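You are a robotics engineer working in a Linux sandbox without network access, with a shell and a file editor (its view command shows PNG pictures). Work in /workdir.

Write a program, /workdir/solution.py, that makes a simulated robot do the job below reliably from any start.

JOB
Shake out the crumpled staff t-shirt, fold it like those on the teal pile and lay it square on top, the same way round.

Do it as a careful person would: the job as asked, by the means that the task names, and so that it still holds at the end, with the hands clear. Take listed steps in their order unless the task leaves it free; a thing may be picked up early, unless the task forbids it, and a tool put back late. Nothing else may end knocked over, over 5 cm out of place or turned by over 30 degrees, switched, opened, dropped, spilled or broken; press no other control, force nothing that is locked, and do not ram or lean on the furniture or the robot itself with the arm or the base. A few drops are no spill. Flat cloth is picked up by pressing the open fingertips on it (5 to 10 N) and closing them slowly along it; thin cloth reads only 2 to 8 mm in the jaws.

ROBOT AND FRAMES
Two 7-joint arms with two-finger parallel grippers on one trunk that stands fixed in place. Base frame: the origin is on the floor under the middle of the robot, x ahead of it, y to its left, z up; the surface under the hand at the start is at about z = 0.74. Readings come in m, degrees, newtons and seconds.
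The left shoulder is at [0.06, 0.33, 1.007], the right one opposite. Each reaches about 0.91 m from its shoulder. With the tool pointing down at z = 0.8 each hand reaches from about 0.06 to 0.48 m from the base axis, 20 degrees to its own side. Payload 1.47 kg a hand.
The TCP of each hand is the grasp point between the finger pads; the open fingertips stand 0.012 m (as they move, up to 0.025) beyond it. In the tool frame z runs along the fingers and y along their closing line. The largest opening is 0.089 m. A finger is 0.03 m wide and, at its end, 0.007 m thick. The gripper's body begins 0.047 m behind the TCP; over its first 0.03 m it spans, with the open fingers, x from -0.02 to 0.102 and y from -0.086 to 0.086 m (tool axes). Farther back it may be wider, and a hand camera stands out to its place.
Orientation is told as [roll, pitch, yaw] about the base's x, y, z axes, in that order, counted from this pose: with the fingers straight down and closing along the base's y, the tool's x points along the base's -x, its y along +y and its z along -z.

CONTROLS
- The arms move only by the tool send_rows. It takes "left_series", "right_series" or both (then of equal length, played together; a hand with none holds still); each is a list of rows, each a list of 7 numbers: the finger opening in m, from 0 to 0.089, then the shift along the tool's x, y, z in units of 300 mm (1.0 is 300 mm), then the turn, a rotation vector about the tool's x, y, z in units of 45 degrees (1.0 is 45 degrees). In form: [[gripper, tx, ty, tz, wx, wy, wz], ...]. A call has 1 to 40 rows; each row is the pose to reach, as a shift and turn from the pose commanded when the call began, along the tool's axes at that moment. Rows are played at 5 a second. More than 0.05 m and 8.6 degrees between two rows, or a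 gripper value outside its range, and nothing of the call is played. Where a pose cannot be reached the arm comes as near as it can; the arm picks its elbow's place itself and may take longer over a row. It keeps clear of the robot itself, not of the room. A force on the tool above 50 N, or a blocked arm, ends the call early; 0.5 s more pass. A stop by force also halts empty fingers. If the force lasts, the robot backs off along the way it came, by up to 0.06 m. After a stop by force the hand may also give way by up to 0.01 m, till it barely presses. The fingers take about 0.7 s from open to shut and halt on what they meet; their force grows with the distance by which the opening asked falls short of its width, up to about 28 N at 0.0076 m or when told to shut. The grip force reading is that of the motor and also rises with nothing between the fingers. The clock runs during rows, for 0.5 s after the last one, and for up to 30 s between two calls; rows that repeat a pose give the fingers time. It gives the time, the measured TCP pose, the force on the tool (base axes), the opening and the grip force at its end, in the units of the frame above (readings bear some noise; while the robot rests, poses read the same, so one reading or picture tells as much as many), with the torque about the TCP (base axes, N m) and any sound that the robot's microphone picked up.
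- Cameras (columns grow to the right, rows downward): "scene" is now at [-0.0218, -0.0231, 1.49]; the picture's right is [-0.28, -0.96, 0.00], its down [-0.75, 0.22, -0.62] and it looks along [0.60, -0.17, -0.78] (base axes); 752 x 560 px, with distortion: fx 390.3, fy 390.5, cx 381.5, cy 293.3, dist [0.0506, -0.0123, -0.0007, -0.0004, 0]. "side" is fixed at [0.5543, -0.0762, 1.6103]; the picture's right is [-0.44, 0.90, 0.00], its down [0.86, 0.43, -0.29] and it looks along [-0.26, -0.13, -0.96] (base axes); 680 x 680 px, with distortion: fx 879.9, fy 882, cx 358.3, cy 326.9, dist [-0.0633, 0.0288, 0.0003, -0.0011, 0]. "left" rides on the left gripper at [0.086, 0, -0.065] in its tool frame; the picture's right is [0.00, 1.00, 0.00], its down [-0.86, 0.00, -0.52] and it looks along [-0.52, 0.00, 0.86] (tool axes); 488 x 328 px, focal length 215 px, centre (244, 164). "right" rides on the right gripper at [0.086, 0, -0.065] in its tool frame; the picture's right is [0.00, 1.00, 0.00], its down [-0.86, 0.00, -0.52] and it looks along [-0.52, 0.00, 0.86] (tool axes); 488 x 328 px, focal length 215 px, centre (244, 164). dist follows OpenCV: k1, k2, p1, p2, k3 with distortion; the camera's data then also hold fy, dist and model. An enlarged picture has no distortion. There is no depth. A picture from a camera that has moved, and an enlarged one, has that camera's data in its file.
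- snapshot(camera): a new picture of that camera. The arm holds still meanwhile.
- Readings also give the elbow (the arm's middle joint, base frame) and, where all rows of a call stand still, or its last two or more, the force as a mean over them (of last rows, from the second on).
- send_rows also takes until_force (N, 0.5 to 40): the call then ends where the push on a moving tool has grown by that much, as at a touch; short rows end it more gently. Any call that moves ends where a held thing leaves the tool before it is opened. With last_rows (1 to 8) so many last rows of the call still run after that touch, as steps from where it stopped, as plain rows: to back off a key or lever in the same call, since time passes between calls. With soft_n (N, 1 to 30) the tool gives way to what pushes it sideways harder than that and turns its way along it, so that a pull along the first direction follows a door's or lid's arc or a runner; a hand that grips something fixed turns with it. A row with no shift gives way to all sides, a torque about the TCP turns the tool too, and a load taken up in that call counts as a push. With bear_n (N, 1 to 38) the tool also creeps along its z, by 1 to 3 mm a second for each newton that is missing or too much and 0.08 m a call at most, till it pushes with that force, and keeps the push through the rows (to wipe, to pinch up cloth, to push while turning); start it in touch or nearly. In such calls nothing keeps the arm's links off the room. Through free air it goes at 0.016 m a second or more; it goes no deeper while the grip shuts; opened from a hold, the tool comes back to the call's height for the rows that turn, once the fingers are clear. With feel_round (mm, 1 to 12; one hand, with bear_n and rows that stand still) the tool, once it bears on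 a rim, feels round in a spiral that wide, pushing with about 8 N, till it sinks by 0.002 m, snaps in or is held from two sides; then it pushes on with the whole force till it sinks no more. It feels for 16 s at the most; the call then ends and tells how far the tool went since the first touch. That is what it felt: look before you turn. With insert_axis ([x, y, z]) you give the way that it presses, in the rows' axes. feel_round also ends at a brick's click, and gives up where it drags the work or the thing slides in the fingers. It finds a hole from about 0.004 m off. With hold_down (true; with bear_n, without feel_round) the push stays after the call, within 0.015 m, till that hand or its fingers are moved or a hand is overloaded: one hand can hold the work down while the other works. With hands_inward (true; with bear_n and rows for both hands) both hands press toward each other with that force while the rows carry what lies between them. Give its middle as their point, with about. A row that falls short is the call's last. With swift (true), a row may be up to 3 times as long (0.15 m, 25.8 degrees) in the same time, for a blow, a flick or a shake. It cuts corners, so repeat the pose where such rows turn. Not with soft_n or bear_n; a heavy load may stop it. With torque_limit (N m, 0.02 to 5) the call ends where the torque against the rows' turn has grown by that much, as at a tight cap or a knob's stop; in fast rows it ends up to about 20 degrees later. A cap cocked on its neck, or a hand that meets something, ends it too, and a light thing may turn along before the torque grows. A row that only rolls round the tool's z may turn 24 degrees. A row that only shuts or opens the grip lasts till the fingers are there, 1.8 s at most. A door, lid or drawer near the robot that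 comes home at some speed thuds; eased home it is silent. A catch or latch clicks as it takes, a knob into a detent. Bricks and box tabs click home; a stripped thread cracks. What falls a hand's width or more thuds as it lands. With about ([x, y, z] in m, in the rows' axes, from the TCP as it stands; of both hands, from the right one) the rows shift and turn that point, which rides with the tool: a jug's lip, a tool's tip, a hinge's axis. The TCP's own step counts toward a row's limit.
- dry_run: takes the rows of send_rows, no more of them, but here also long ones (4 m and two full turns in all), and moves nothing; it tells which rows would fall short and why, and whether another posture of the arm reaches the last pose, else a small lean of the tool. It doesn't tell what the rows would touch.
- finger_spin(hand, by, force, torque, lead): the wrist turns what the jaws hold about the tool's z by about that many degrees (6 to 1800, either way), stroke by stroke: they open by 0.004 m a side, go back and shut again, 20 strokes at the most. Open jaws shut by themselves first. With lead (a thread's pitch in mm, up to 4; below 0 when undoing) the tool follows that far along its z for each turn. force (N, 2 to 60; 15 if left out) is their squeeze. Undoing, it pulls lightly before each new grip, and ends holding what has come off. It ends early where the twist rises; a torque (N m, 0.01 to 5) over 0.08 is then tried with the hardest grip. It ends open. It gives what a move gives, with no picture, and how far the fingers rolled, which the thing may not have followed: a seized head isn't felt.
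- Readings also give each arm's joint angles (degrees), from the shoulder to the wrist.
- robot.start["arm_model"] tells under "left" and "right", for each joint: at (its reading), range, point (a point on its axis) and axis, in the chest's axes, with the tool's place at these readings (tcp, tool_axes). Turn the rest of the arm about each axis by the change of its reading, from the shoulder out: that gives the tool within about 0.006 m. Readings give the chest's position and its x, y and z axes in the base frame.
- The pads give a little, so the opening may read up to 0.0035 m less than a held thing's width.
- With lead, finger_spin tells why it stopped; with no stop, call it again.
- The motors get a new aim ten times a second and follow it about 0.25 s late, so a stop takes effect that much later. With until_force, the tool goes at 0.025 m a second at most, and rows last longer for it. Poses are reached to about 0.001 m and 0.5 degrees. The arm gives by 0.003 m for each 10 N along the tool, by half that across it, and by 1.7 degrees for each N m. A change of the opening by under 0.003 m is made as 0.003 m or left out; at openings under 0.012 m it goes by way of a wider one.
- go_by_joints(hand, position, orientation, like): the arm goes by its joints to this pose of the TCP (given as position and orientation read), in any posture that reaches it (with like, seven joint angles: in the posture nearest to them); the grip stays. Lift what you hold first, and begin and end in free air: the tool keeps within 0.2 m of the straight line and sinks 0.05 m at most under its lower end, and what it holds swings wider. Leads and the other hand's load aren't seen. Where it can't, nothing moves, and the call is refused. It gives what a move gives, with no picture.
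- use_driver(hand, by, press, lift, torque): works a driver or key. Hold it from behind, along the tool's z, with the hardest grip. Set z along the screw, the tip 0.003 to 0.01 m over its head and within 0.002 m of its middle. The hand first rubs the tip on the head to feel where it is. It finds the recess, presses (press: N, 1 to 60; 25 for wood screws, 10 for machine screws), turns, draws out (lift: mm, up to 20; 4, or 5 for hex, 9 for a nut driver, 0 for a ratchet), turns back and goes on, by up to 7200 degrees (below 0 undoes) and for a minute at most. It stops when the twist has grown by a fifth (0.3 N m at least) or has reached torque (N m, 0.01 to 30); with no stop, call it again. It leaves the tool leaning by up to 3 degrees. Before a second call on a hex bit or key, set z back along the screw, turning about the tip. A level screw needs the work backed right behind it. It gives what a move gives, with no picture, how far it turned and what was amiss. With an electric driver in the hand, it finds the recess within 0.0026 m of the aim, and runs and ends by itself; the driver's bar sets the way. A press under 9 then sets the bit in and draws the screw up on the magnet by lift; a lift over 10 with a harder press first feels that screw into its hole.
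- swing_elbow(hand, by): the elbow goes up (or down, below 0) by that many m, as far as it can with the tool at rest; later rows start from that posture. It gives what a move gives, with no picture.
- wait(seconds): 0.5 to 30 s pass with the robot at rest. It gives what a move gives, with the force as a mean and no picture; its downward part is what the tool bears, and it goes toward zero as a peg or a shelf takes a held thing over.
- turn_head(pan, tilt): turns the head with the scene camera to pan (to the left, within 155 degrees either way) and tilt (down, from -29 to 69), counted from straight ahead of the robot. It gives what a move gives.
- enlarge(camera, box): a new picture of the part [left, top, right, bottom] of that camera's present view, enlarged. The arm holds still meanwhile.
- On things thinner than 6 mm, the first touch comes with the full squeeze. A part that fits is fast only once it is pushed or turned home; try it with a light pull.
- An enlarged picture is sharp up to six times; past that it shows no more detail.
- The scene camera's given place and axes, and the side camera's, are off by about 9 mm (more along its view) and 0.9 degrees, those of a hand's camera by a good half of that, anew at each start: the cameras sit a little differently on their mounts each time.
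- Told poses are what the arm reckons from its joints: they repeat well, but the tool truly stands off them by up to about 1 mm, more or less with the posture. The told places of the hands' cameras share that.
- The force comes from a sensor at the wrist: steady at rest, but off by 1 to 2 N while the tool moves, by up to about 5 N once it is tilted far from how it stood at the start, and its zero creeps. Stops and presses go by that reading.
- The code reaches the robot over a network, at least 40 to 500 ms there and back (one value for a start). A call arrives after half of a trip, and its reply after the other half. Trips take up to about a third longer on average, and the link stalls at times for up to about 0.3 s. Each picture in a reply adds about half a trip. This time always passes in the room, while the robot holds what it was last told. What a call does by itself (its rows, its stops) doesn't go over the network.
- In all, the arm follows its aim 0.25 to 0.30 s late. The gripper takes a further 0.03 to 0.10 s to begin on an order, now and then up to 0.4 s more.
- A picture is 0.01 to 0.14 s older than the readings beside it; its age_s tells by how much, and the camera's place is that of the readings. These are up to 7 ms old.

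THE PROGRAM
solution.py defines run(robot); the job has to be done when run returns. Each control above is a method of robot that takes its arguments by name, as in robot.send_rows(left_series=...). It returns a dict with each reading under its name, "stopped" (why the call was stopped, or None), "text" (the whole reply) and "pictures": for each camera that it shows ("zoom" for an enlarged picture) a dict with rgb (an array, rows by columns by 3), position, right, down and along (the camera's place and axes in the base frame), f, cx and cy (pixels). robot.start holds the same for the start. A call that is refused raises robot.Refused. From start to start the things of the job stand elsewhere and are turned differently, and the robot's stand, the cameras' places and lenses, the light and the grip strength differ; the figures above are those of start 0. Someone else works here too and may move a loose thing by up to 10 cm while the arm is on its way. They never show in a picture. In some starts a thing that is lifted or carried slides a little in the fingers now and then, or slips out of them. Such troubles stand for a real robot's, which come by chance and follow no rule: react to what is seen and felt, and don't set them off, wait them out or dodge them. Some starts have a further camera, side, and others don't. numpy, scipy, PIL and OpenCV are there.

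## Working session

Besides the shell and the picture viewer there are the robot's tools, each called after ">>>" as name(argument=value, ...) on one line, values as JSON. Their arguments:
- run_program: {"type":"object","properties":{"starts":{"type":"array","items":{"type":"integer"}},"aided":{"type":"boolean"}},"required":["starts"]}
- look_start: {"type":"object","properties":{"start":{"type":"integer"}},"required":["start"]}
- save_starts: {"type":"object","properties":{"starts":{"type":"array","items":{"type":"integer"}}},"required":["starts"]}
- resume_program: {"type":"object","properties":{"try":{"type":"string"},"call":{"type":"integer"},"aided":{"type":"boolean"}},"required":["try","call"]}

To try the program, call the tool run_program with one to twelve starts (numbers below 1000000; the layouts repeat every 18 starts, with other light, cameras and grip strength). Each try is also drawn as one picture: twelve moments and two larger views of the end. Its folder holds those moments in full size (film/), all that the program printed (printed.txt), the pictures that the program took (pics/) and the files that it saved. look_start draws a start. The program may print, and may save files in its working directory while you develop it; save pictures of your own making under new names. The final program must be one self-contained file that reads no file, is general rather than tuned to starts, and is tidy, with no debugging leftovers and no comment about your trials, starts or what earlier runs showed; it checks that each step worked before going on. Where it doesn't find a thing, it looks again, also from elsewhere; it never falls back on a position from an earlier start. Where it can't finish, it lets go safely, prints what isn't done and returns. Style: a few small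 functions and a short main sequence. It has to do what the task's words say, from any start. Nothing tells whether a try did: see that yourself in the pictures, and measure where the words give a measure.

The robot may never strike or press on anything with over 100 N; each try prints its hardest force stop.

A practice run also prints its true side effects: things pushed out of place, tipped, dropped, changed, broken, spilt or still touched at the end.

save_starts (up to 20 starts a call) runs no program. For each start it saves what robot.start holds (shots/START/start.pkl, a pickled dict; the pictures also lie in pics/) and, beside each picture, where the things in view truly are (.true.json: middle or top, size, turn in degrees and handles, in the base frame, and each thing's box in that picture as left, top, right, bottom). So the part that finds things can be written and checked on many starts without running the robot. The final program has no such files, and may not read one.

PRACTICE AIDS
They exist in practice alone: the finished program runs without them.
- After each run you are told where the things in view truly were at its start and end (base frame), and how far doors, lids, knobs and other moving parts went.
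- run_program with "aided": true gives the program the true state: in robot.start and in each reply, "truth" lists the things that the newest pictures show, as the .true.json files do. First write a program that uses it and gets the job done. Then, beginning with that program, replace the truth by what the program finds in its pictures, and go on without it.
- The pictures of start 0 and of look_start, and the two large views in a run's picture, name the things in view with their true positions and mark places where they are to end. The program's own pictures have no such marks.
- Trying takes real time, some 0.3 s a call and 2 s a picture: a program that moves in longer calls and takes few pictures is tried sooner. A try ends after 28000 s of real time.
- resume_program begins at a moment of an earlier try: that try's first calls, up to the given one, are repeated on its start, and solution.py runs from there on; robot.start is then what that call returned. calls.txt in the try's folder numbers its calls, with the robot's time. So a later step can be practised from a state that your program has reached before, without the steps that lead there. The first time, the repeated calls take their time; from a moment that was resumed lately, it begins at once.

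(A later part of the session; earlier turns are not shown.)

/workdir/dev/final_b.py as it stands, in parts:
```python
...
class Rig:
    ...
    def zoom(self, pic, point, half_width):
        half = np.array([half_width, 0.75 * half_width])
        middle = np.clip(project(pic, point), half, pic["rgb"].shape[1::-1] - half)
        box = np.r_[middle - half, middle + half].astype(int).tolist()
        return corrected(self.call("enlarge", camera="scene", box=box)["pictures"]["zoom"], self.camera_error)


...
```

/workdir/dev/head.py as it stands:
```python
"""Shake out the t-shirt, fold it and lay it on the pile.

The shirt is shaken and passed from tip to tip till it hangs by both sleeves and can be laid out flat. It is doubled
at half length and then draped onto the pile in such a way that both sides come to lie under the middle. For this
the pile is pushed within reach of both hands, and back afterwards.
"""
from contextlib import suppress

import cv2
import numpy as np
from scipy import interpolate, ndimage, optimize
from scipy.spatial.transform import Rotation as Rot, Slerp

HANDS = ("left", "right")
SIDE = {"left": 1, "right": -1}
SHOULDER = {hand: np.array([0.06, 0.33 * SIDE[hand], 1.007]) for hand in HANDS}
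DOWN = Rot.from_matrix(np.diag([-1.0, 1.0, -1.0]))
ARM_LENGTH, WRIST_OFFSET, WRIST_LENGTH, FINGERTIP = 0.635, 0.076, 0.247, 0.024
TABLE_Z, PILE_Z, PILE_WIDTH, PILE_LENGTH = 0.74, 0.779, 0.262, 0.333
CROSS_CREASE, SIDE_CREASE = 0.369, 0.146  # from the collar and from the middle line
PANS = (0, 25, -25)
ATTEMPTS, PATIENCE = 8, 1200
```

```bash
cd /workdir; cat solution.py | sed -n 460,909p
```

```text
            offset, contrast = finger_offset(zoom, tcp, axes.as_matrix(), rig.opening(hand))
            if contrast > 0.15:
                sightings.append((zoom, rig.tip(hand), project(zoom, rig.tip(hand)) + offset))
    error = camera_error(sightings)
    if abs(error).max() < 0.06:
        rig.camera_error = error
    rig.park()


class Scene:
    """The table's edges and the pile; home is where the pile belongs while it is pushed aside."""

    def __init__(self, rig):
        self.home = None
        for pic in map(rig.look, PANS):
            found = blobs(tint(top_view(pic, PILE_Z)) > 0.06, 0.01)[:2]
            if len(found) == 2:
                break
        else:
            raise Setback("the shirt and the pile are not both in view")
        pile, heap = sorted((places(mask).mean(0) for mask in found), key=lambda middle: middle[1])
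        self.pile, _ = pile_top(pic, np.r_[pile, 180])
        self.near, self.far, self.left = table_edges(pic, heap)

    @property
    def right(self):
        """Where the free part of the table ends at the pile."""
        return self.pile[1] + PILE_WIDTH / 2 + 0.01

    @property
    def work(self):
        """A place for the pile that both hands reach."""
        return np.array([np.clip(self.pile[0], 0.45, 0.56), np.interp(self.pile[0], [0.41, 0.61], [-0.18, -0.25])])

    def roomy(self, points):
        """Which points on the table leave room for a hand beside the pile and the wall."""
        x, y = points.T
        return (x > self.near) & (x < self.far - 0.04) & (y > self.right + 0.045 * (x < self.pile[0] + 0.22)) & (y < self.left)

    def find_pile(self, pic):
        """Follow the pile if it shows plainly; tells whether it does."""
        frame, length = pile_top(pic, self.pile)
        plain = -0.08 < length - PILE_LENGTH < 0.015 and abs(frame[2] - self.pile[2]) < 15
        if plain:
            self.pile = frame
        return plain

    def shirt(self, rig, z=TABLE_Z + 0.004):
        """A top view, and in it the shirt on the free part of the table."""
        for pic in map(rig.look, PANS):
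            if rig.pan == 0:
                self.find_pile(pic)
            view = top_view(pic, z)
            free = ((MAP_Y > self.right + 0.005) | (MAP_X > self.pile[0] + 0.26)) & (MAP_Y < self.left + 0.1)
            for mask in blobs((tint(view) > 0.06) & free, 0.005):
                if MAP_Y[mask].max() > self.right + 0.08:
                    return view, mask
        raise Setback("the shirt is not in view")


# ---------------------------------------------------------------- taking hold
def pair(x, y, z, span, yaws=(180, 180), lean=0):
    """Waypoints for both hands, a span apart across the table."""
    return {hand: (x, y + SIDE[hand] * span / 2, z, yaw, None, lean, 0) for hand, yaw in zip(HANDS, yaws)}


def together(rig, *pairs, **options):
    return rig.move({hand: [both[hand] for both in pairs] for hand in HANDS}, **options)


def let_go(rig, hands=HANDS, opening=0.06):
    rig.grip({hand: [opening] for hand in hands})
    rig.park(hands)


def pinch(rig, spots, z=TABLE_Z + 0.012, run_up=0):
    """Press the open fingers on the cloth and close them; a spot is (point, yaw, opening, lean to x, lean to y)."""
    ahead = max(0.36 - min(spot[0][0] for spot in spots.values()), -run_up)
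    rig.move({hand: [(min(x + ahead, 0.7), y, z + 0.12, *rest)] for hand, ((x, y), *rest) in spots.items()})
    rig.untwist(spots)
    rig.move({hand: [(x - run_up, y, z + 0.04), (None, None, z)] + [(), (x, y)] * bool(run_up)
              for hand, ((x, y), *_) in spots.items()}, step=0.02 if run_up else 0.046)
    rig.grip({hand: spot[2] * np.array([1, 1, 1, 1, 0.66, 0.33, 0]) for hand, spot in spots.items()}, bear_n=7)


def grasp(rig, find_spots, **how):
    """Pinch where a fresh look says; after a miss or a thin hold, let go, look again and pinch farther in."""
    for deeper in (0, 0.008, 0.02):
        spots = find_spots(deeper)
        with suppress(Setback):
            pinch(rig, spots, **how)
            if min(map(rig.opening, spots)) > 0.002:
                return
        let_go(rig, list(spots))
    raise Setback("the fingers get no hold on the shirt")


def pointed(radius, *shunned):
    """Rates the points of the cloth by how far they stick out from where a disc fits in."""
    def rate(mask):
        out = ndimage.distance_transform_edt(ndimage.distance_transform_edt(mask) * CELL <= radius)[mask] * CELL - radius
        return out - sum(np.linalg.norm(places(mask) - point, axis=1) < 0.22 for point in shunned)
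    return rate


def farthest(*weighted):
    """Rates the points of the cloth by their distances from some (weight, point) pairs."""
    return lambda mask: sum(weight * np.linalg.norm(places(mask) - point[:2], axis=1) for weight, point in weighted)


# A hold tells for each hand that is to take the shirt how to rate the points of the cloth.
ANY_TIP = {"left": pointed(0.04)}
BOTH_SLEEVES = {hand: farthest((1, np.array([0, -10 * side]))) for hand, side in SIDE.items()}
LEFT_SLEEVE, OTHER_SLEEVE = ({"left": BOTH_SLEEVES[hand]} for hand in HANDS)


def tip_spot(scene, hand, mask, rate, depth):
    """Where and how to pinch just inside the best tip within reach. A tool that has to lean closes across its lean."""
    points = places(mask)
    roomy = scene.roomy(points)
    tip = points[np.argmax(rate(mask) - 10 * ~roomy - 5 * (np.linalg.norm(points - SHOULDER[hand][:2], axis=1) > 0.86))]
    inward = heading((points - tip)[roomy & (np.linalg.norm(points - tip, axis=1) < 0.05)].sum(0))
    point = tip + depth * unit(inward)
    off_wall = np.interp(scene.far - point[0], [0.07, 0.17], [45, 0])
    turn = 0 if off_wall else bearing(hand, point)
    if not off_wall and lean_for(hand, np.r_[point, TABLE_Z])[0].magnitude() < 0.03:
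        turn += (inward + 90 - turn) % 180 - 90
    return point, 180 + turn, 0.05 if hand == "left" else 0.038, off_wall, 0


def take(rig, scene, hold):
    def find_spots(deeper):
        _, mask = scene.shirt(rig)
        return {hand: tip_spot(scene, hand, mask, rate, 0.02 + deeper) for hand, rate in hold.items()}
    grasp(rig, find_spots)


# ---------------------------------------------------------------- shaking out
def draw_out(rig, scene):
    """Hang the shirt from the left hand, shake it, lay it out as a rope and take its other end."""
    high = np.array([max(scene.near + 0.15, 0.42), scene.right + 0.17, 1.53])
    while lean_for("left", high)[1] > -0.01 and high[1] < SHOULDER["left"][1]:
        high[1] += 0.01
    x, y, z = high
    rig.move({"left": [(None, None, max(rig.state["left"][2], 0.95)), (x, y + 0.2, 1.3, 180, None, 0, 0), high]})
    rig.move({"left": [(x, y + 0.02, z - 0.07), high] * 2}, step=0.08, swift=True, hold=3)
    rig.move({"left": [(x, y + 0.1, z - 0.07), (x, y + 0.68, 0.9)]})
    take(rig, scene, {"right": farthest((1, rig.tip("left")))})


def shake_out(rig, scene):
    """Stretch the shirt between the hands, shake it, draw it away onto the table and let go; gives where they held it."""
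    x, z = max(scene.near + 0.18, 0.42), TABLE_Z + 0.6
    y = min(np.clip(0.2, scene.right + 0.35, scene.right + 0.43), scene.left - 0.27)
    span = min(rig.span() - 0.02, 0.7)
    together(rig, {hand: (None, None, 0.9) for hand in HANDS}, pair(x, y, z, span))
    together(rig, pair(x, y, z, 0.82), until_force=3.5)
    span = rig.span() - 0.015
    together(rig, *[pair(x + dx, y, z + dx / 2, span - 0.02) for dx in (0.06, -0.06, 0.06, -0.06, 0)], step=0.14, swift=True)
    end = np.clip(scene.near + 0.475, 0.8, 0.865)
    start = max(end - 0.58, 0.26)
    together(rig, pair(start, y, z, span), hold=4)
    together(rig, pair(start + 0.14, y, TABLE_Z + 0.47, span), pair(end - 0.04, y, TABLE_Z + 0.06, span, lean=30),
             pair(end, y, TABLE_Z + 0.018, span, lean=30))
    held = {hand: rig.tip(hand)[:2] for hand in HANDS}
    let_go(rig)
    return held


def next_hold(view, mask, held):
    """A hold that leads on to one by both sleeves with the shirt's front up.

    Laid by a sleeve and the opposite hem corner, the shirt shows its other sleeve as a tip with a notch beside it,
    and the print tells which sleeve is which. A tip on a straight edge is a hem corner, far from the sleeves.
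    """
    free_tip = pointed(0.07, *held.values())
    if free_tip(mask).max() < 0.012:
        return ANY_TIP
    tip = places(mask)[np.argmax(free_tip(mask))]
    at_hem, at_top = sorted(HANDS, key=lambda hand: np.linalg.norm(tip - held[hand]))
    if np.linalg.norm(tip - held[at_top]) < 0.56:
        return {"left": free_tip}
    if sample(signed_distance(mask), np.linspace(tip, held[at_hem], 20)[2:-4]).max() < 0.03:
        return {"left": farthest((1, held[at_hem]), (0.45, held[at_top]))}
    held_sleeve = farthest((1, held[at_hem]), (-0.5, held[at_top]))
    if print_cells(view, mask)[0].sum() < 30:
        return {at_top: held_sleeve, at_hem: free_tip}
    return {"left": free_tip if at_top == "left" else held_sleeve}


def spread(rig, scene, hold):
    """Shake the shirt out, changing holds till it was held by both sleeves and lies flat."""
    for _ in range(ATTEMPTS):
        if not rig.holds("left"):
            take(rig, scene, hold)
        if not rig.holds("right"):
            draw_out(rig, scene)
        held = shake_out(rig, scene)
        view, mask = scene.shirt(rig)
        frame, gap, seam = body_frame(mask)
        if gap < 0.008 and seam > 0.367 and (hold is BOTH_SLEEVES or crease_area(view, mask, frame, 0.21, 0.42, 0.67) < 0.001):
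            return
        if gap < 0.0115 and seam > 0.23 or gap < 0.013 and seam > 0.33:
            hold = LEFT_SLEEVE if hold is BOTH_SLEEVES else BOTH_SLEEVES
        else:
            hold = next_hold(view, mask, held)
    raise Setback("the shirt does not come to lie flat")


# ---------------------------------------------------------------- folding
def fold_in_half(rig, scene):
    """Lift the shirt by its side seams at half length and lay it down doubled, the collar far and on top."""
    def find_spots(deeper):
        _, mask = scene.shirt(rig)
        frame, gap, _ = body_frame(mask)
        if gap > 0.01:
            raise Setback("the shirt no longer lies flat")
        middle, ways = on_table(frame, (0, CROSS_CREASE)), {hand: frame[2] - 90 * side for hand, side in SIDE.items()}
        return {hand: (middle + (min(run_of(mask, middle, way), 0.245) - 0.02 - deeper) * unit(way), 2 * frame[2] - way,
                       0.04 + deeper / 2, 0, 0) for hand, way in ways.items()}
    grasp(rig, find_spots, z=TABLE_Z + 0.007, run_up=0.03)
    span, fold, y = rig.span() + 0.004, max(scene.near + 0.015, 0.26), min(scene.work[1] + 0.44, scene.left - 0.25)
    start = min(fold + 0.52, 0.855, scene.far - 0.11)

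    def at(x, height, slack=0):
        return pair(x, y, TABLE_Z + height, span - slack, (270, 90))
    together(rig, {hand: (None, None, TABLE_Z + 0.1) for hand in HANDS}, at(0.62, 0.45))
    together(rig, *[at(0.62 + dx, 0.45 + dx / 2, 0.01) for dx in (0.04, -0.04, 0)], step=0.1, swift=True, hold=3)
    together(rig, at(start - 0.03, 0.41), at(start, 0.39), step=[0.035, 0.015], hold=6)
    together(rig, at(start - 0.18, 0.277), at(fold + 0.06, 0.055), at(fold + 0.012, 0.015), step=[0.095, 0.046, 0.03], swift=True)
    let_go(rig, opening=0.04)


def doubled_shirt(rig, scene):
    """The doubled shirt and its frame, with the origin on the print, if it lies front up, flat and even."""
    view, mask = scene.shirt(rig, TABLE_Z + 0.006)
    frame = print_frame(view, mask)
    if frame is None:
        front_up = print_cells(view, mask)[0].sum() > 30
        raise Setback("the doubled shirt does not show its front", BOTH_SLEEVES if front_up else OTHER_SLEEVE)
    fold, facing = side_of(mask, frame[:2], 180, 0.15)
    collar = np.array([run_of(mask, on_table(frame, (u, 0)), facing + 180) for u in (-0.076, 0.076)])
    if abs(collar - 0.188).max() > 0.02 or abs(fold + collar.mean() - CROSS_CREASE) > 0.019 or abs(frame[2] - facing) > 6:
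        raise Setback("the doubled shirt does not lie flat and even", BOTH_SLEEVES)
    return mask, np.r_[frame[:2], facing]


def take_side_line(rig, scene):
    """Pinch both layers at two points of the line along which the right side is to be folded under; gives its near end."""
    for deeper in (0, 0.004, 0.008):
        mask, frame = doubled_shirt(rig, scene)
        to_fold = run_of(mask, on_table(frame, (SIDE_CREASE, 0)), frame[2])
        line = np.r_[on_table(frame, (SIDE_CREASE, to_fold)), frame[2] - 180]
        points = {"left": on_table(line, (0, 0.011 + deeper)), "right": on_table(line, (0, 0.265))}
        thin = HANDS
        with suppress(Setback):
            for openings in ({"left": 0.05, "right": 0.06}, {"left": 0.055, "right": 0.07}, {"left": 0.06, "right": 0.08}):
                pinch(rig, {hand: (points[hand], frame[2], openings[hand], 0, 0) for hand in thin}, TABLE_Z + 0.016)
                thin = [hand for hand in HANDS if rig.opening(hand) < 0.003]
                if not thin:
                    return line
                rig.grip({hand: [0.05] for hand in thin})
        let_go(rig)
    raise Setback("the fingers get no hold on the doubled shirt")


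def fold_sides(rig, scene):
    """Hang the doubled shirt from that line and drape it to and fro on the pile, so that both sides lie under the middle."""
    line = take_side_line(rig, scene)
    inset, reach = (in_frame(line, rig.tip(hand)[:2])[1] for hand in HANDS)
    v, span = PILE_LENGTH / 2 - inset + 0.007, reach - inset + 0.002

    def at(u, height, left_lean, right_lean, lag=0, slack=0):
        return {"left": (*on_table(scene.pile, (u, v)), PILE_Z + height, scene.pile[2], None, 0, -left_lean),
                "right": (*on_table(scene.pile, (u + lag, v - span + slack)), PILE_Z + height, scene.pile[2], None, 0, right_lean)}
    u = in_frame(scene.pile, line[:2])[0]
    rig.move({hand: [(None, None, TABLE_Z + 0.06)] for hand in HANDS}, step=0.025)
    together(rig, at(u - 0.08, 0.25, 15, 30), at(u, 0.52, 30, 30))
    together(rig, *[at(u + du, 0.52 - du / 2, 30, 30, slack=0.008) for du in (0.04, -0.04, 0.04, -0.04)], at(u, 0.52, 30, 30),
             step=0.1, swift=True, hold=3)
    together(rig, at(0.085, 0.5, 55, 60), step=0.035, hold=3)
    together(rig, at(0.03, 0.395, 45, 48), at(-0.265, 0.26, 20, 30, lag=0.032), at(-0.1, 0.235, 22, 30, lag=0.013),
             at(0.072, 0.07, 22, 33, lag=-0.007), at(0.122, 0.02, 20, 33, lag=-0.007), step=0.025)
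    rig.grip({hand: [0.03] for hand in HANDS})
    rig.move({hand: [(None, None, PILE_Z + 0.1), (None, scene.pile[1] + 0.08 + 0.2 * SIDE[hand], 1.0)] for hand in HANDS})
    rig.park()


def check_fold(rig, scene):
    """See that the shirt lies on the pile front up, within its edges, smooth and with print and collar in the middle."""
    pic = rig.zoom(rig.look(), [*scene.pile[:2], PILE_Z], 115)
    view = top_view(pic, PILE_Z + 0.016)
    found = blobs(tint(view) > 0.06, 0.01)
    frame = print_frame(top_view(pic, PILE_Z + 0.021), found[0]) if found else None
    if frame is None:
        raise Setback("the shirt's front does not show on the pile")
    if (abs(in_frame(scene.pile, places(found[0]))) > (0.158, 0.21)).any():
        raise Setback("the shirt sticks out over the pile")
    if abs(in_frame(scene.pile, frame[:2]) - (-0.005, -0.013)).max() > 0.017 or abs(collar_offset(found[0], scene.pile)) > 0.022:
        raise Setback("the shirt does not lie square on the pile")
    if crease_area(view, found[0], scene.pile, 0.135, -0.21, 0.15) > 0.00025:
        raise Setback("the shirt lies bunched on the pile")


# ---------------------------------------------------------------- the pile
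def slide_pile(rig, scene, goal):
    """Push the pile sideways with the right hand's open fingers."""
    way = goal - scene.pile[:2]
    side = np.sign(way[1])
    way[0] = np.clip(way[0], -0.15 * abs(way[1]), 0.15 * abs(way[1]))
    step = way / abs(way[1])
    touch = scene.pile[:2] + (0.012, 0) - (PILE_WIDTH / 2 + 0.025) * step

    def at(point, height=0):
        aside = lean_aside("right", point)
        return *point, TABLE_Z - 0.007 + 0.0003 * abs(aside) + height, 180 - 90 * side, 0.089, 0, aside
    rig.move({"right": [at(touch - 0.03 * step, 0.16)]})
    rig.untwist(["right"])
    rig.move({"right": [at(touch - 0.03 * step, 0.075)]})
    if not rig.move({"right": [at(touch - 0.03 * step)]}, until_force=10):
        rig.move({"right": [at(touch + share * way) for share in (0.3, 0.6, 1)]}, step=0.025)
        rig.move({"right": [at(touch + way - 0.02 * step, height) for height in (0.003, 0.16)]})
        scene.pile[:2] += way
    rig.park(["right"])


def fetch_pile(rig, scene):
    """Bring the pile beside the doubled shirt, where both hands reach it."""
    scene.home = scene.pile[:2].copy()
    for _ in range(3):
        if abs(scene.pile[1] - scene.work[1]) > 0.02:
            slide_pile(rig, scene, scene.work)
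        if scene.find_pile(rig.look()) and abs(scene.pile[1] - scene.work[1]) < 0.03:
            return
    raise Setback("the pile does not come beside the shirt")


def return_pile(rig, scene):
    """Push the fetched pile back to where it stood."""
    for _ in range(3):
        try:
            if abs(scene.pile[1] - scene.home[1]) > 0.02:
                slide_pile(rig, scene, scene.home)
        except Setback:
            rig.park(["right"])
        for mask in blobs(tint(top_view(rig.look(), TABLE_Z)) > 0.06, 0.03):
            middle = places(mask).mean(0)
            if np.linalg.norm(middle - scene.pile[:2]) < 0.2:
                scene.pile[1] = middle[1] + side_of(mask, middle, 90, 0.08)[0] - PILE_WIDTH / 2
        if abs(scene.pile[1] - scene.home[1]) < 0.03:
            scene.home = None
            return
    raise Setback("the pile is not back in its place")


# ---------------------------------------------------------------- after a setback
def put_down(rig, scene):
    """Lift the held shirt clear and lay it on the free part of the table; gives a hold on the end that hung lowest."""
    hand, other = HANDS if rig.holds("left") else HANDS[::-1]
    let_go(rig, [other])
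    x, y = max(scene.near + 0.13, 0.38), min(scene.right + 0.28, 0.2)
    rig.move({hand: [(None, None, max(rig.state[hand][2], 1.0)), (x, y, 1.45, 180, None, 0, 0)]})
    rig.move({hand: [(x + 0.03, y, 1.38), (x, y, 1.45)] * 2}, step=0.08, swift=True, hold=3)
    rig.move({hand: [(min(x + 0.35, 0.73), y, TABLE_Z + 0.08)]})
    held = rig.tip(hand)
    let_go(rig, [hand])
    return {"left": farthest((1, held))}


def take_off_pile(rig, scene):
    """Pinch the shirt where it lies on the pile, if possible by its collar."""
    hand = "left" if scene.pile[1] > -0.3 else "right"
    for point in on_table(scene.pile, [(0, -0.168), (-0.1, -0.12), (0, 0), (-0.08, 0.1), (0.08, 0.1)]):
        if np.linalg.norm(point - SHOULDER[hand][:2]) < 0.8:
            with suppress(Setback):
                return pinch(rig, {hand: (point, 180 + bearing(hand, point), 0.05, 0, 0)}, PILE_Z + 0.035)
            let_go(rig, [hand])
    raise Lost("the shirt is neither on the table nor on the pile")


def clear_up(rig, scene, hold):
    """Get the pile into its place and the shirt beside it or into the left hand; gives the hold to go on with."""
    if rig.holds("left") and scene.home is None:
        let_go(rig, ["right"])
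        return hold
    if not any(map(rig.holds, HANDS)):
        let_go(rig)
        try:
            scene.shirt(rig)
        except Setback:
            take_off_pile(rig, scene)
        else:
            if scene.home is None:
                return hold
            take(rig, scene, LEFT_SLEEVE)
    hold = put_down(rig, scene)
    if scene.home is not None:
        scene.find_pile(rig.look())
        return_pile(rig, scene)
    return hold


# ---------------------------------------------------------------- the job
def fold_onto_pile(rig, scene, hold):
    spread(rig, scene, hold)
    fold_in_half(rig, scene)
    doubled_shirt(rig, scene)
    fetch_pile(rig, scene)
    fold_sides(rig, scene)
    check_fold(rig, scene)


def keep_trying(rig, scene):
    """Fold the shirt onto the pile, beginning anew after a setback; gives what is still wrong, if anything."""
    fault = None
    for _ in range(ATTEMPTS):
        try:
            return fold_onto_pile(rig, scene, clear_up(rig, scene, fault.hold or ANY_TIP) if fault else ANY_TIP)
        except Lost as reason:
            return reason
        except Setback as reason:
            fault = reason
        if rig.reading["clock"] > PATIENCE:
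            break
    return fault


def wind_up(rig, scene):
    """Lay down what is still held, draw the hands clear and put the pile back."""
    if any(map(rig.holds, HANDS)):
        with suppress(Setback):
            put_down(rig, scene)
    let_go(rig)
    if scene.home is not None:
        return_pile(rig, scene)


def run(robot):
    rig, faults = Rig(robot), []
    try:
        rig.home()
        calibrate(rig)
        scene = Scene(rig)
        faults.append(keep_trying(rig, scene))
        wind_up(rig, scene)
    except Setback as reason:
        faults.append(reason)
        with suppress(Setback):
            let_go(rig)
    print("; ".join(f"Not done: {fault}" for fault in faults if fault) or "The shirt lies folded on the pile.")
```

```bash
cd /workdir; cat /tmp/w/fin33.py; ls -la /tmp/w | tail -20; ls runs/033_start253/pics | tail -12; ls runs/033_start253/film; cat dev/endtru.py; cat dev/lib.py
```

```text
exec(open('/workdir/dev/lib.py').read())
def load(f):
    d={k:(np.array(v) if isinstance(v,list) else v) for k,v in json.load(open(f[:-4]+'.json')).items()}; d['rgb']=cv2.imread(f)[:,:,::-1].copy(); return d
ims=[];ends=[]
for d in sorted(glob.glob('/workdir/runs/033_*')):
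    P=sorted(glob.glob(d+'/pics/*.png')); Z=[p for p in P if 'zoom' in p][4:]
    for z in Z:
        i=P.index(z); pushed=load(P[i-2]); pic=load(z)
        v=top_view(pic,0.795); mask=blobs(tint(v)>0.06,0.01)[0]; c=places(mask).mean(0)
        fr,_=pile_top(pushed,np.r_[c,180]); fr,_=pile_top(pushed,fr)
        L,R=[-1,1]*np.array([side_of(mask,fr[:2],fr[2]+t,0.13)[0] for t in (-90,90)])
        u,w=in_frame(fr,places(mask)).T
        print(z.split('/')[-3][-3:],z[-12:-9],'last' if z==Z[-1] else 'redo',f'sides {L:.3f} {R:.3f} ext u {u.min():.3f} {u.max():.3f} far {-w.min():.3f} near(with pile face) {-w.max():.3f} collar {collar_offset(mask,fr):.3f} crease {crease_area(v,mask,fr,0.135,-0.21,0.15)*1e4:.1f}')
        vv,uu=np.meshgrid(np.arange(-0.235,0.235,0.001),np.arange(-0.2,0.2,0.001),indexing='ij')
        Q=on_table(fr,np.stack([uu,vv],-1)); uv=project(pic,np.concatenate([Q,np.full(Q.shape[:2]+(1,),0.795)],-1)).astype(np.float32)
        im=cv2.remap(pic['rgb'],uv,None,cv2.INTER_CUBIC)[:,:,::-1].copy()
        cv2.rectangle(im,(57,34),(343,406),(0,0,255),1); cv2.putText(im,d[-3:]+(' final' if z==Z[-1] else ' first (redone)'),(3,14),0,0.5,(0,255,255),1)
        ims.append((z!=Z[-1],im))
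    e=cv2.imread(sorted(glob.glob(d+'/film/*.png'))[-1]); e=cv2.resize(e,(450,335)); cv2.putText(e,d[-3:],(3,14),0,0.5,(0,255,255),1); ends.append(e)
sheet([im for _,im in sorted(ims,key=lambda t:t[0])],5); sheet(ends,4,'/workdir/dev/m1.png')
-rw-r--r-- 1 agent agent    618054 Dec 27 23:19 k982_hang.pkl
-rw-r--r-- 1 agent agent    618054 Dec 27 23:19 k987_half.pkl
-rw-r--r-- 1 agent agent    627747 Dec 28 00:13 k988_smooth.pkl
-rw-r--r-- 1 agent agent    627747 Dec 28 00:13 k989_sz.pkl
-rw-r--r-- 1 agent agent    618054 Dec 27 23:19 k995_pushed.pkl
-rw-r--r-- 1 agent agent    502407 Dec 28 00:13 k996_take.pkl
-rw-r--r-- 1 agent agent     56582 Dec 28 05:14 log.txt
-rw-r--r-- 1 agent agent       921 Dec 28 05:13 mv.py
-rw-r--r-- 1 agent agent      1343 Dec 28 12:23 nk.py
-rw-r--r-- 1 agent agent      1569 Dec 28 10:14 over.py
-rw-r--r-- 1 agent agent       663 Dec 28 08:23 pf.py
-rw-r--r-- 1 agent agent       680 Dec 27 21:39 ph.py
-rw-r--r-- 1 agent agent       894 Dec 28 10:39 pl.py
-rw-r--r-- 1 agent agent       942 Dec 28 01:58 seam.py
-rw-r--r-- 1 agent agent      1798 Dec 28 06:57 t.py
-rw-r--r-- 1 agent agent       370 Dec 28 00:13 t2.py
-rw-r--r-- 1 agent agent       362 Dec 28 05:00 v.py
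-rw-r--r-- 1 agent agent        35 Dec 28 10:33 var.py
-rw-r--r-- 1 agent agent       739 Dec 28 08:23 wr.py
-rw-r--r-- 1 agent agent       819 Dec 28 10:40 wr2.py
066_scene.json
066_scene.png
077_scene.json
077_scene.png
078_scene.json
078_scene.png
098_scene.json
098_scene.png
099_zoom.json
099_zoom.png
110_scene.json
110_scene.png
00_0s.png
01_14s.png
02_25s.png
03_48s.png
04_63s.png
05_88s.png
06_97s.png
07_130s.png
08_152s.png
09_165s.png
10_203s.png
11_226s.png
exec(open('/workdir/dev/lib.py').read())
for d in sorted(glob.glob(f'/workdir/runs/{sys.argv[1]}_*')):
    L=open(d+'/log.txt').read()
    if 'KEEP ez' not in L: continue
    def st(H):
        T=re.findall(r'TRUE (\[\[.*?\]\]) (\[.*?\]) (\S+) (\S+) C (\[\[.*?\]\]) (\[.*?\])',H)[-1]; return np.array(eval(T[4]))[:,:2],np.array(eval(T[1]))[:2],T[3]
    O=re.findall(r'OTHER folded teal t-shirt (\[.*?\]) (\S+)',L); C,n,top=st(L)
    c=np.array(eval(O[-2][0]))[:2]; yaw=float(O[-2][1])+90; fr=np.r_[c,180+yaw]
    C=in_frame(fr,C)*(1,-1); near=C[C[:,1]<0]; far=C[C[:,1]>0]; near=near[np.argsort(near[:,0])]; far=far[np.argsort(far[:,0])]
    print(d[-3:],'near',(near*1000).round().astype(int).tolist(),'far',(far*1000).round().astype(int).tolist(),'neck',(in_frame(fr,n)*(1000,-1000)).round(),top,'pile moved',((c-eval(O[0][0])[:2])*1000).round(),yaw,((np.array(eval(O[-1][0]))-eval(O[1][0]))[:2]*1000).round(),O[-1][1])
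import pickle,glob,re,time,json,sys
exec(open('/workdir/dev/head.py').read()+open('/workdir/dev/see.py').read())
def kload(f):
    d=pickle.load(open(f,'rb')); d['rgb']=cv2.imdecode(d['rgb'],1); return d
def kf(run,s,tag,i=-1): return kload(sorted(glob.glob(f'/workdir/runs/{run}_start{s}/k???_{tag}.pkl'))[i])
PILE={0:(.475,-.574),1:(.425,-.424),2:(.475,-.524),3:(.475,-.474),4:(.425,-.424),5:(.425,-.424),6:(.425,-.224),7:(.475,-.574),8:(.575,-.574),9:(.525,-.524),10:(.425,-.324),11:(.425,-.524),12:(.625,-.624),13:(.525,-.474),16:(.425,-.324),17:(.575,-.574)}
def px(p): p=np.asarray(p); return np.stack([(p[...,1]-MAP_Y[0,0])/CELL,(p[...,0]-MAP_X[0,0])/CELL],-1)
def dots(im,P,c,r=1):
    for q in px(P).reshape(-1,2): cv2.circle(im,(int(round(q[0])),int(round(q[1]))),r,c,-1)
def crop(im,c,w=0.9,h=0.8,t='',k=1.0):
    q=px(c); W,H=int(w/CELL),int(h/CELL); o=cv2.getRectSubPix(im,(W,H),(float(q[0]),float(q[1])))[::-1,::-1,::-1].copy()
    if k!=1: o=cv2.resize(o,None,fx=k,fy=k,interpolation=cv2.INTER_AREA if k<1 else cv2.INTER_CUBIC)
    cv2.putText(o,t,(3,14),0,0.45,(0,255,255),1); return o
def sheet(ims,cols,out='/workdir/dev/m.png'):
    while len(ims)%cols: ims=ims+[np.zeros_like(ims[0])]
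    cv2.imwrite(out,np.vstack([np.hstack(ims[i:i+cols]) for i in range(0,len(ims),cols)]))
```

View /workdir/runs/033_start253/film.png

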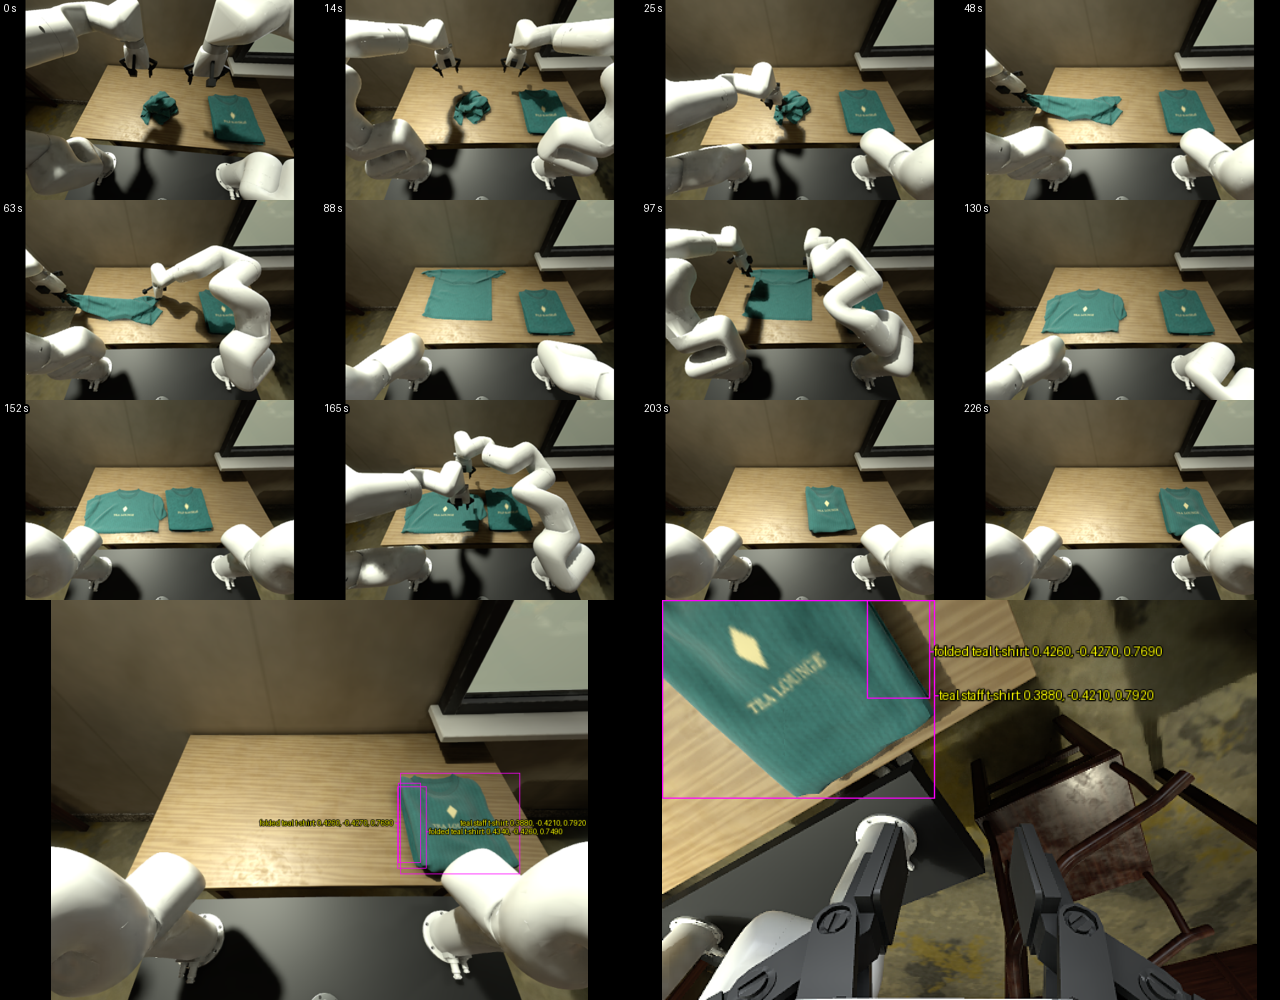

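```bash
cd /workdir; python3 /tmp/w/fin33.py; python3 - <<'E'
import cv2,glob,numpy as np
ims=[]
for d in sorted(glob.glob('/workdir/runs/033_*')):
    z=sorted(glob.glob(d+'/pics/*zoom.png'))[-1]; im=cv2.imread(z); print(z,im.shape)
    h,w=im.shape[:2]; im=cv2.resize(im,(480,360),interpolation=cv2.INTER_AREA); cv2.putText(im,d[-3:],(5,20),0,0.7,(0,255,255),2); ims.append(im)
ims+= [np.zeros_like(ims[0])]*2
cv2.imwrite('/workdir/dev/m2.png',np.vstack([np.hstack(ims[i:i+4]) for i in (0,4,8)]))
E
```

```text
253 099 last sides -0.144 0.132 ext u -0.146 0.139 far 0.179 near(with pile face) -0.198 collar -0.011 crease 0.0
254 097 last sides -0.145 0.144 ext u -0.148 0.145 far 0.200 near(with pile face) -0.194 collar -0.017 crease 1.6
257 100 last sides -0.145 0.135 ext u -0.150 0.142 far 0.187 near(with pile face) -0.195 collar -0.011 crease 0.4
258 100 last sides -0.143 0.136 ext u -0.145 0.138 far 0.193 near(with pile face) -0.193 collar -0.017 crease 0.4
259 143 last sides -0.144 0.141 ext u -0.146 0.146 far 0.189 near(with pile face) -0.191 collar -0.001 crease 0.0
261 114 last sides -0.142 0.139 ext u -0.144 0.144 far 0.187 near(with pile face) -0.190 collar -0.007 crease 1.7
262 099 last sides -0.146 0.142 ext u -0.148 0.146 far 0.181 near(with pile face) -0.190 collar -0.007 crease 0.1
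264 099 last sides -0.145 0.138 ext u -0.148 0.143 far 0.193 near(with pile face) -0.190 collar -0.003 crease 0.5
265 114 last sides -0.146 0.142 ext u -0.147 0.148 far 0.184 near(with pile face) -0.198 collar -0.005 crease 0.4
268 099 last sides -0.145 0.139 ext u -0.148 0.143 far 0.186 near(with pile face) -0.197 collar -0.009 crease 2.8
/workdir/runs/033_start253/pics/099_zoom.png (561, 752, 3)
/workdir/runs/033_start254/pics/097_zoom.png (561, 752, 3)
/workdir/runs/033_start257/pics/100_zoom.png (561, 752, 3)
/workdir/runs/033_start258/pics/100_zoom.png (561, 752, 3)
/workdir/runs/033_start259/pics/143_zoom.png (561, 752, 3)
/workdir/runs/033_start261/pics/114_zoom.png (561, 752, 3)
/workdir/runs/033_start262/pics/099_zoom.png (561, 752, 3)
/workdir/runs/033_start264/pics/099_zoom.png (561, 752, 3)
/workdir/runs/033_start265/pics/114_zoom.png (561, 752, 3)
/workdir/runs/033_start268/pics/099_zoom.png (561, 752, 3)
```

View /workdir/dev/m.png

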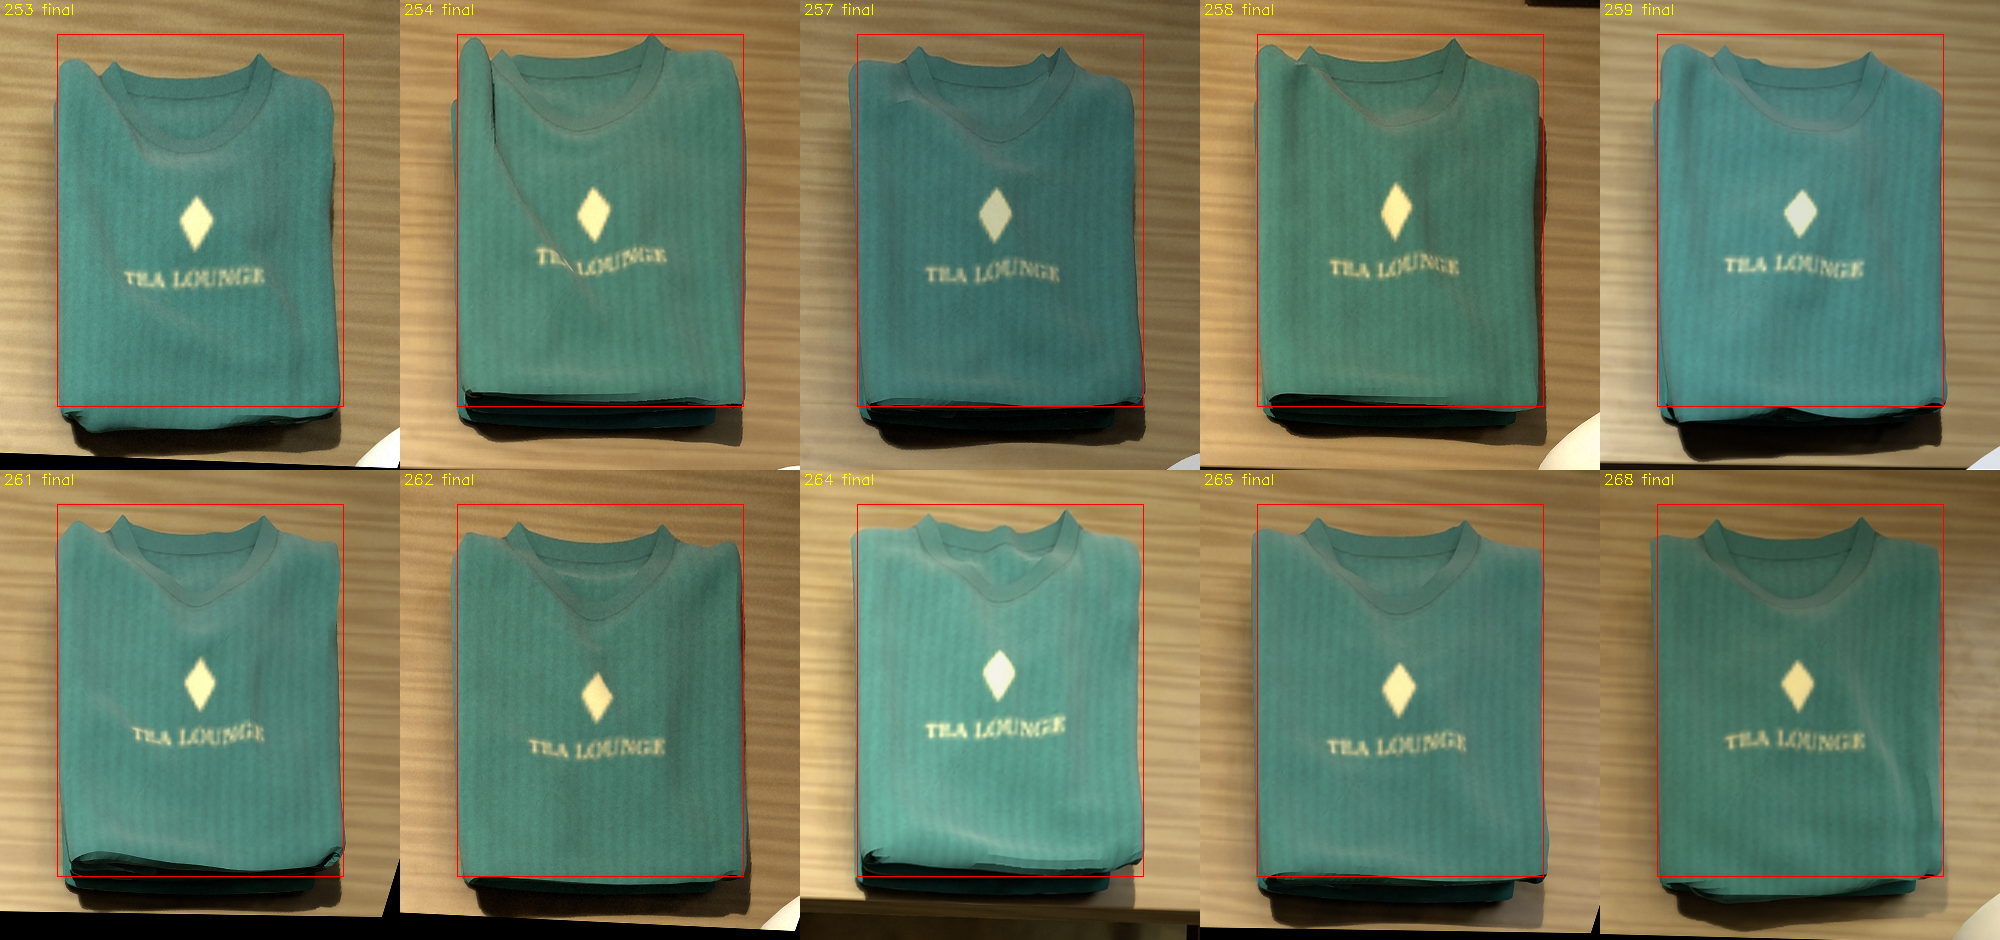

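View /workdir/dev/m2.png

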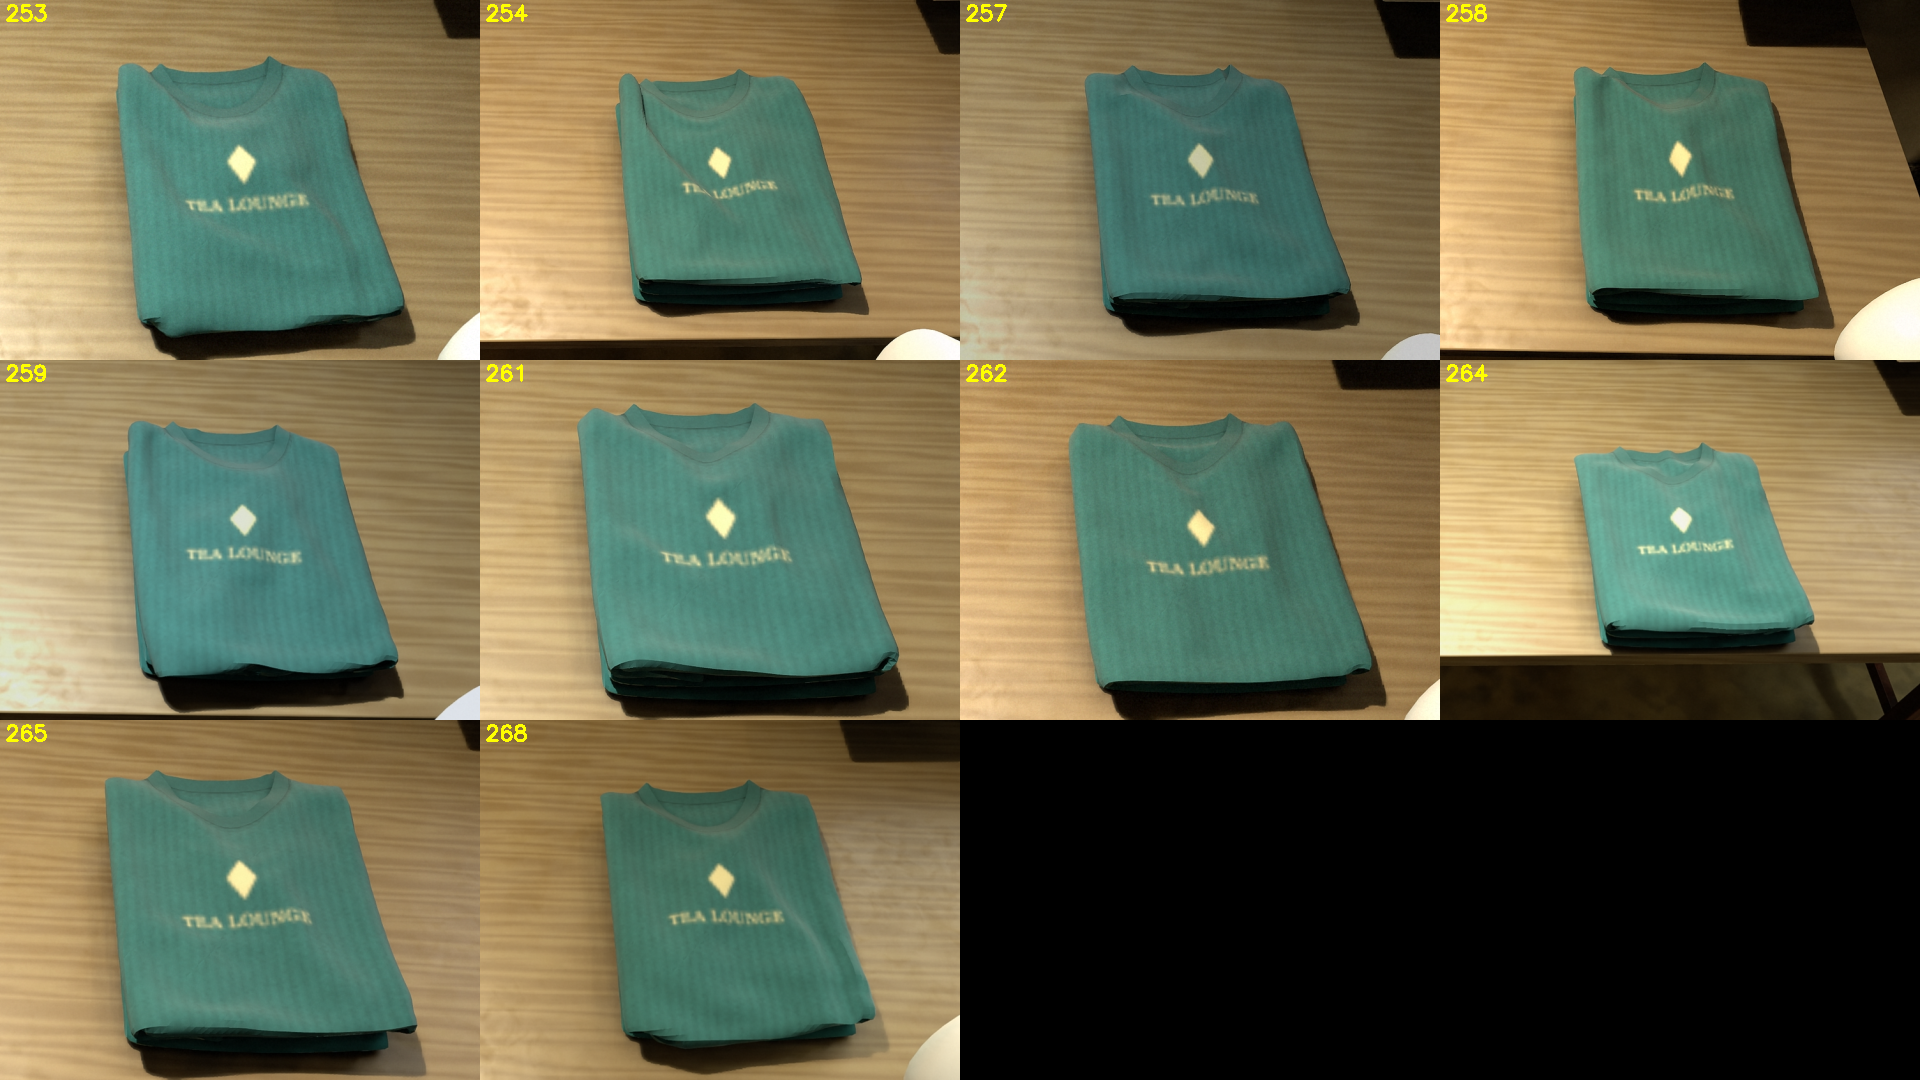

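```bash
cd /workdir; tail -4 runs/033_start253/calls.txt | cut -c1-400; for s in 253 254 257 258 259 261 262 264 265 268; do python3 -c "
import cv2; im=cv2.imread('/workdir/runs/033_start$s/film.png'); print($s, im.shape)"; done; cat runs/033_start253/pics/099_zoom.json; ls runs/033_start253/pics | head -12; cat runs/033_start253/printed.txt
python3 - <<'E'
import cv2,glob,numpy as np
ims=[]
for d in sorted(glob.glob('/workdir/runs/033_*')):
    im=cv2.imread(d+'/film.png')[600:,640:].copy(); cv2.putText(im,d[-3:],(30,390),0,0.9,(0,255,255),2); ims.append(im)
ims+= [np.zeros_like(ims[0])]*2
cv2.imwrite('/workdir/dev/m2.png',np.vstack([np.hstack(ims[i:i+3]) for i in (0,3,6,9)]))
E
```

```text
82 219.8 s send_rows
83 224.7 s send_rows
84 226.1 s go_by_joints
85 226.3 s snapshot
253 (1000, 1280, 3)
254 (1000, 1280, 3)
257 (1000, 1280, 3)
258 (1000, 1280, 3)
259 (1000, 1280, 3)
261 (1000, 1280, 3)
262 (1000, 1280, 3)
264 (1000, 1280, 3)
265 (1000, 1280, 3)
268 (1000, 1280, 3)
{"position": [-0.0237, -0.0, 1.4839], "right": [-0.0001, -1.0, 0.0], "down": [-0.8283, 0.0001, -0.5603], "along": [0.5603, -0.0001, -0.8283], "f": 1107.4, "cx": 150.0, "cy": 266.7, "age_s": 0.026}000_left.json
000_left.png
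000_right.json
000_right.png
000_scene.json
000_scene.png
000_side.json
000_side.png
005_scene.json
005_scene.png
007_zoom.json
007_zoom.png
The shirt lies folded on the pile.
```

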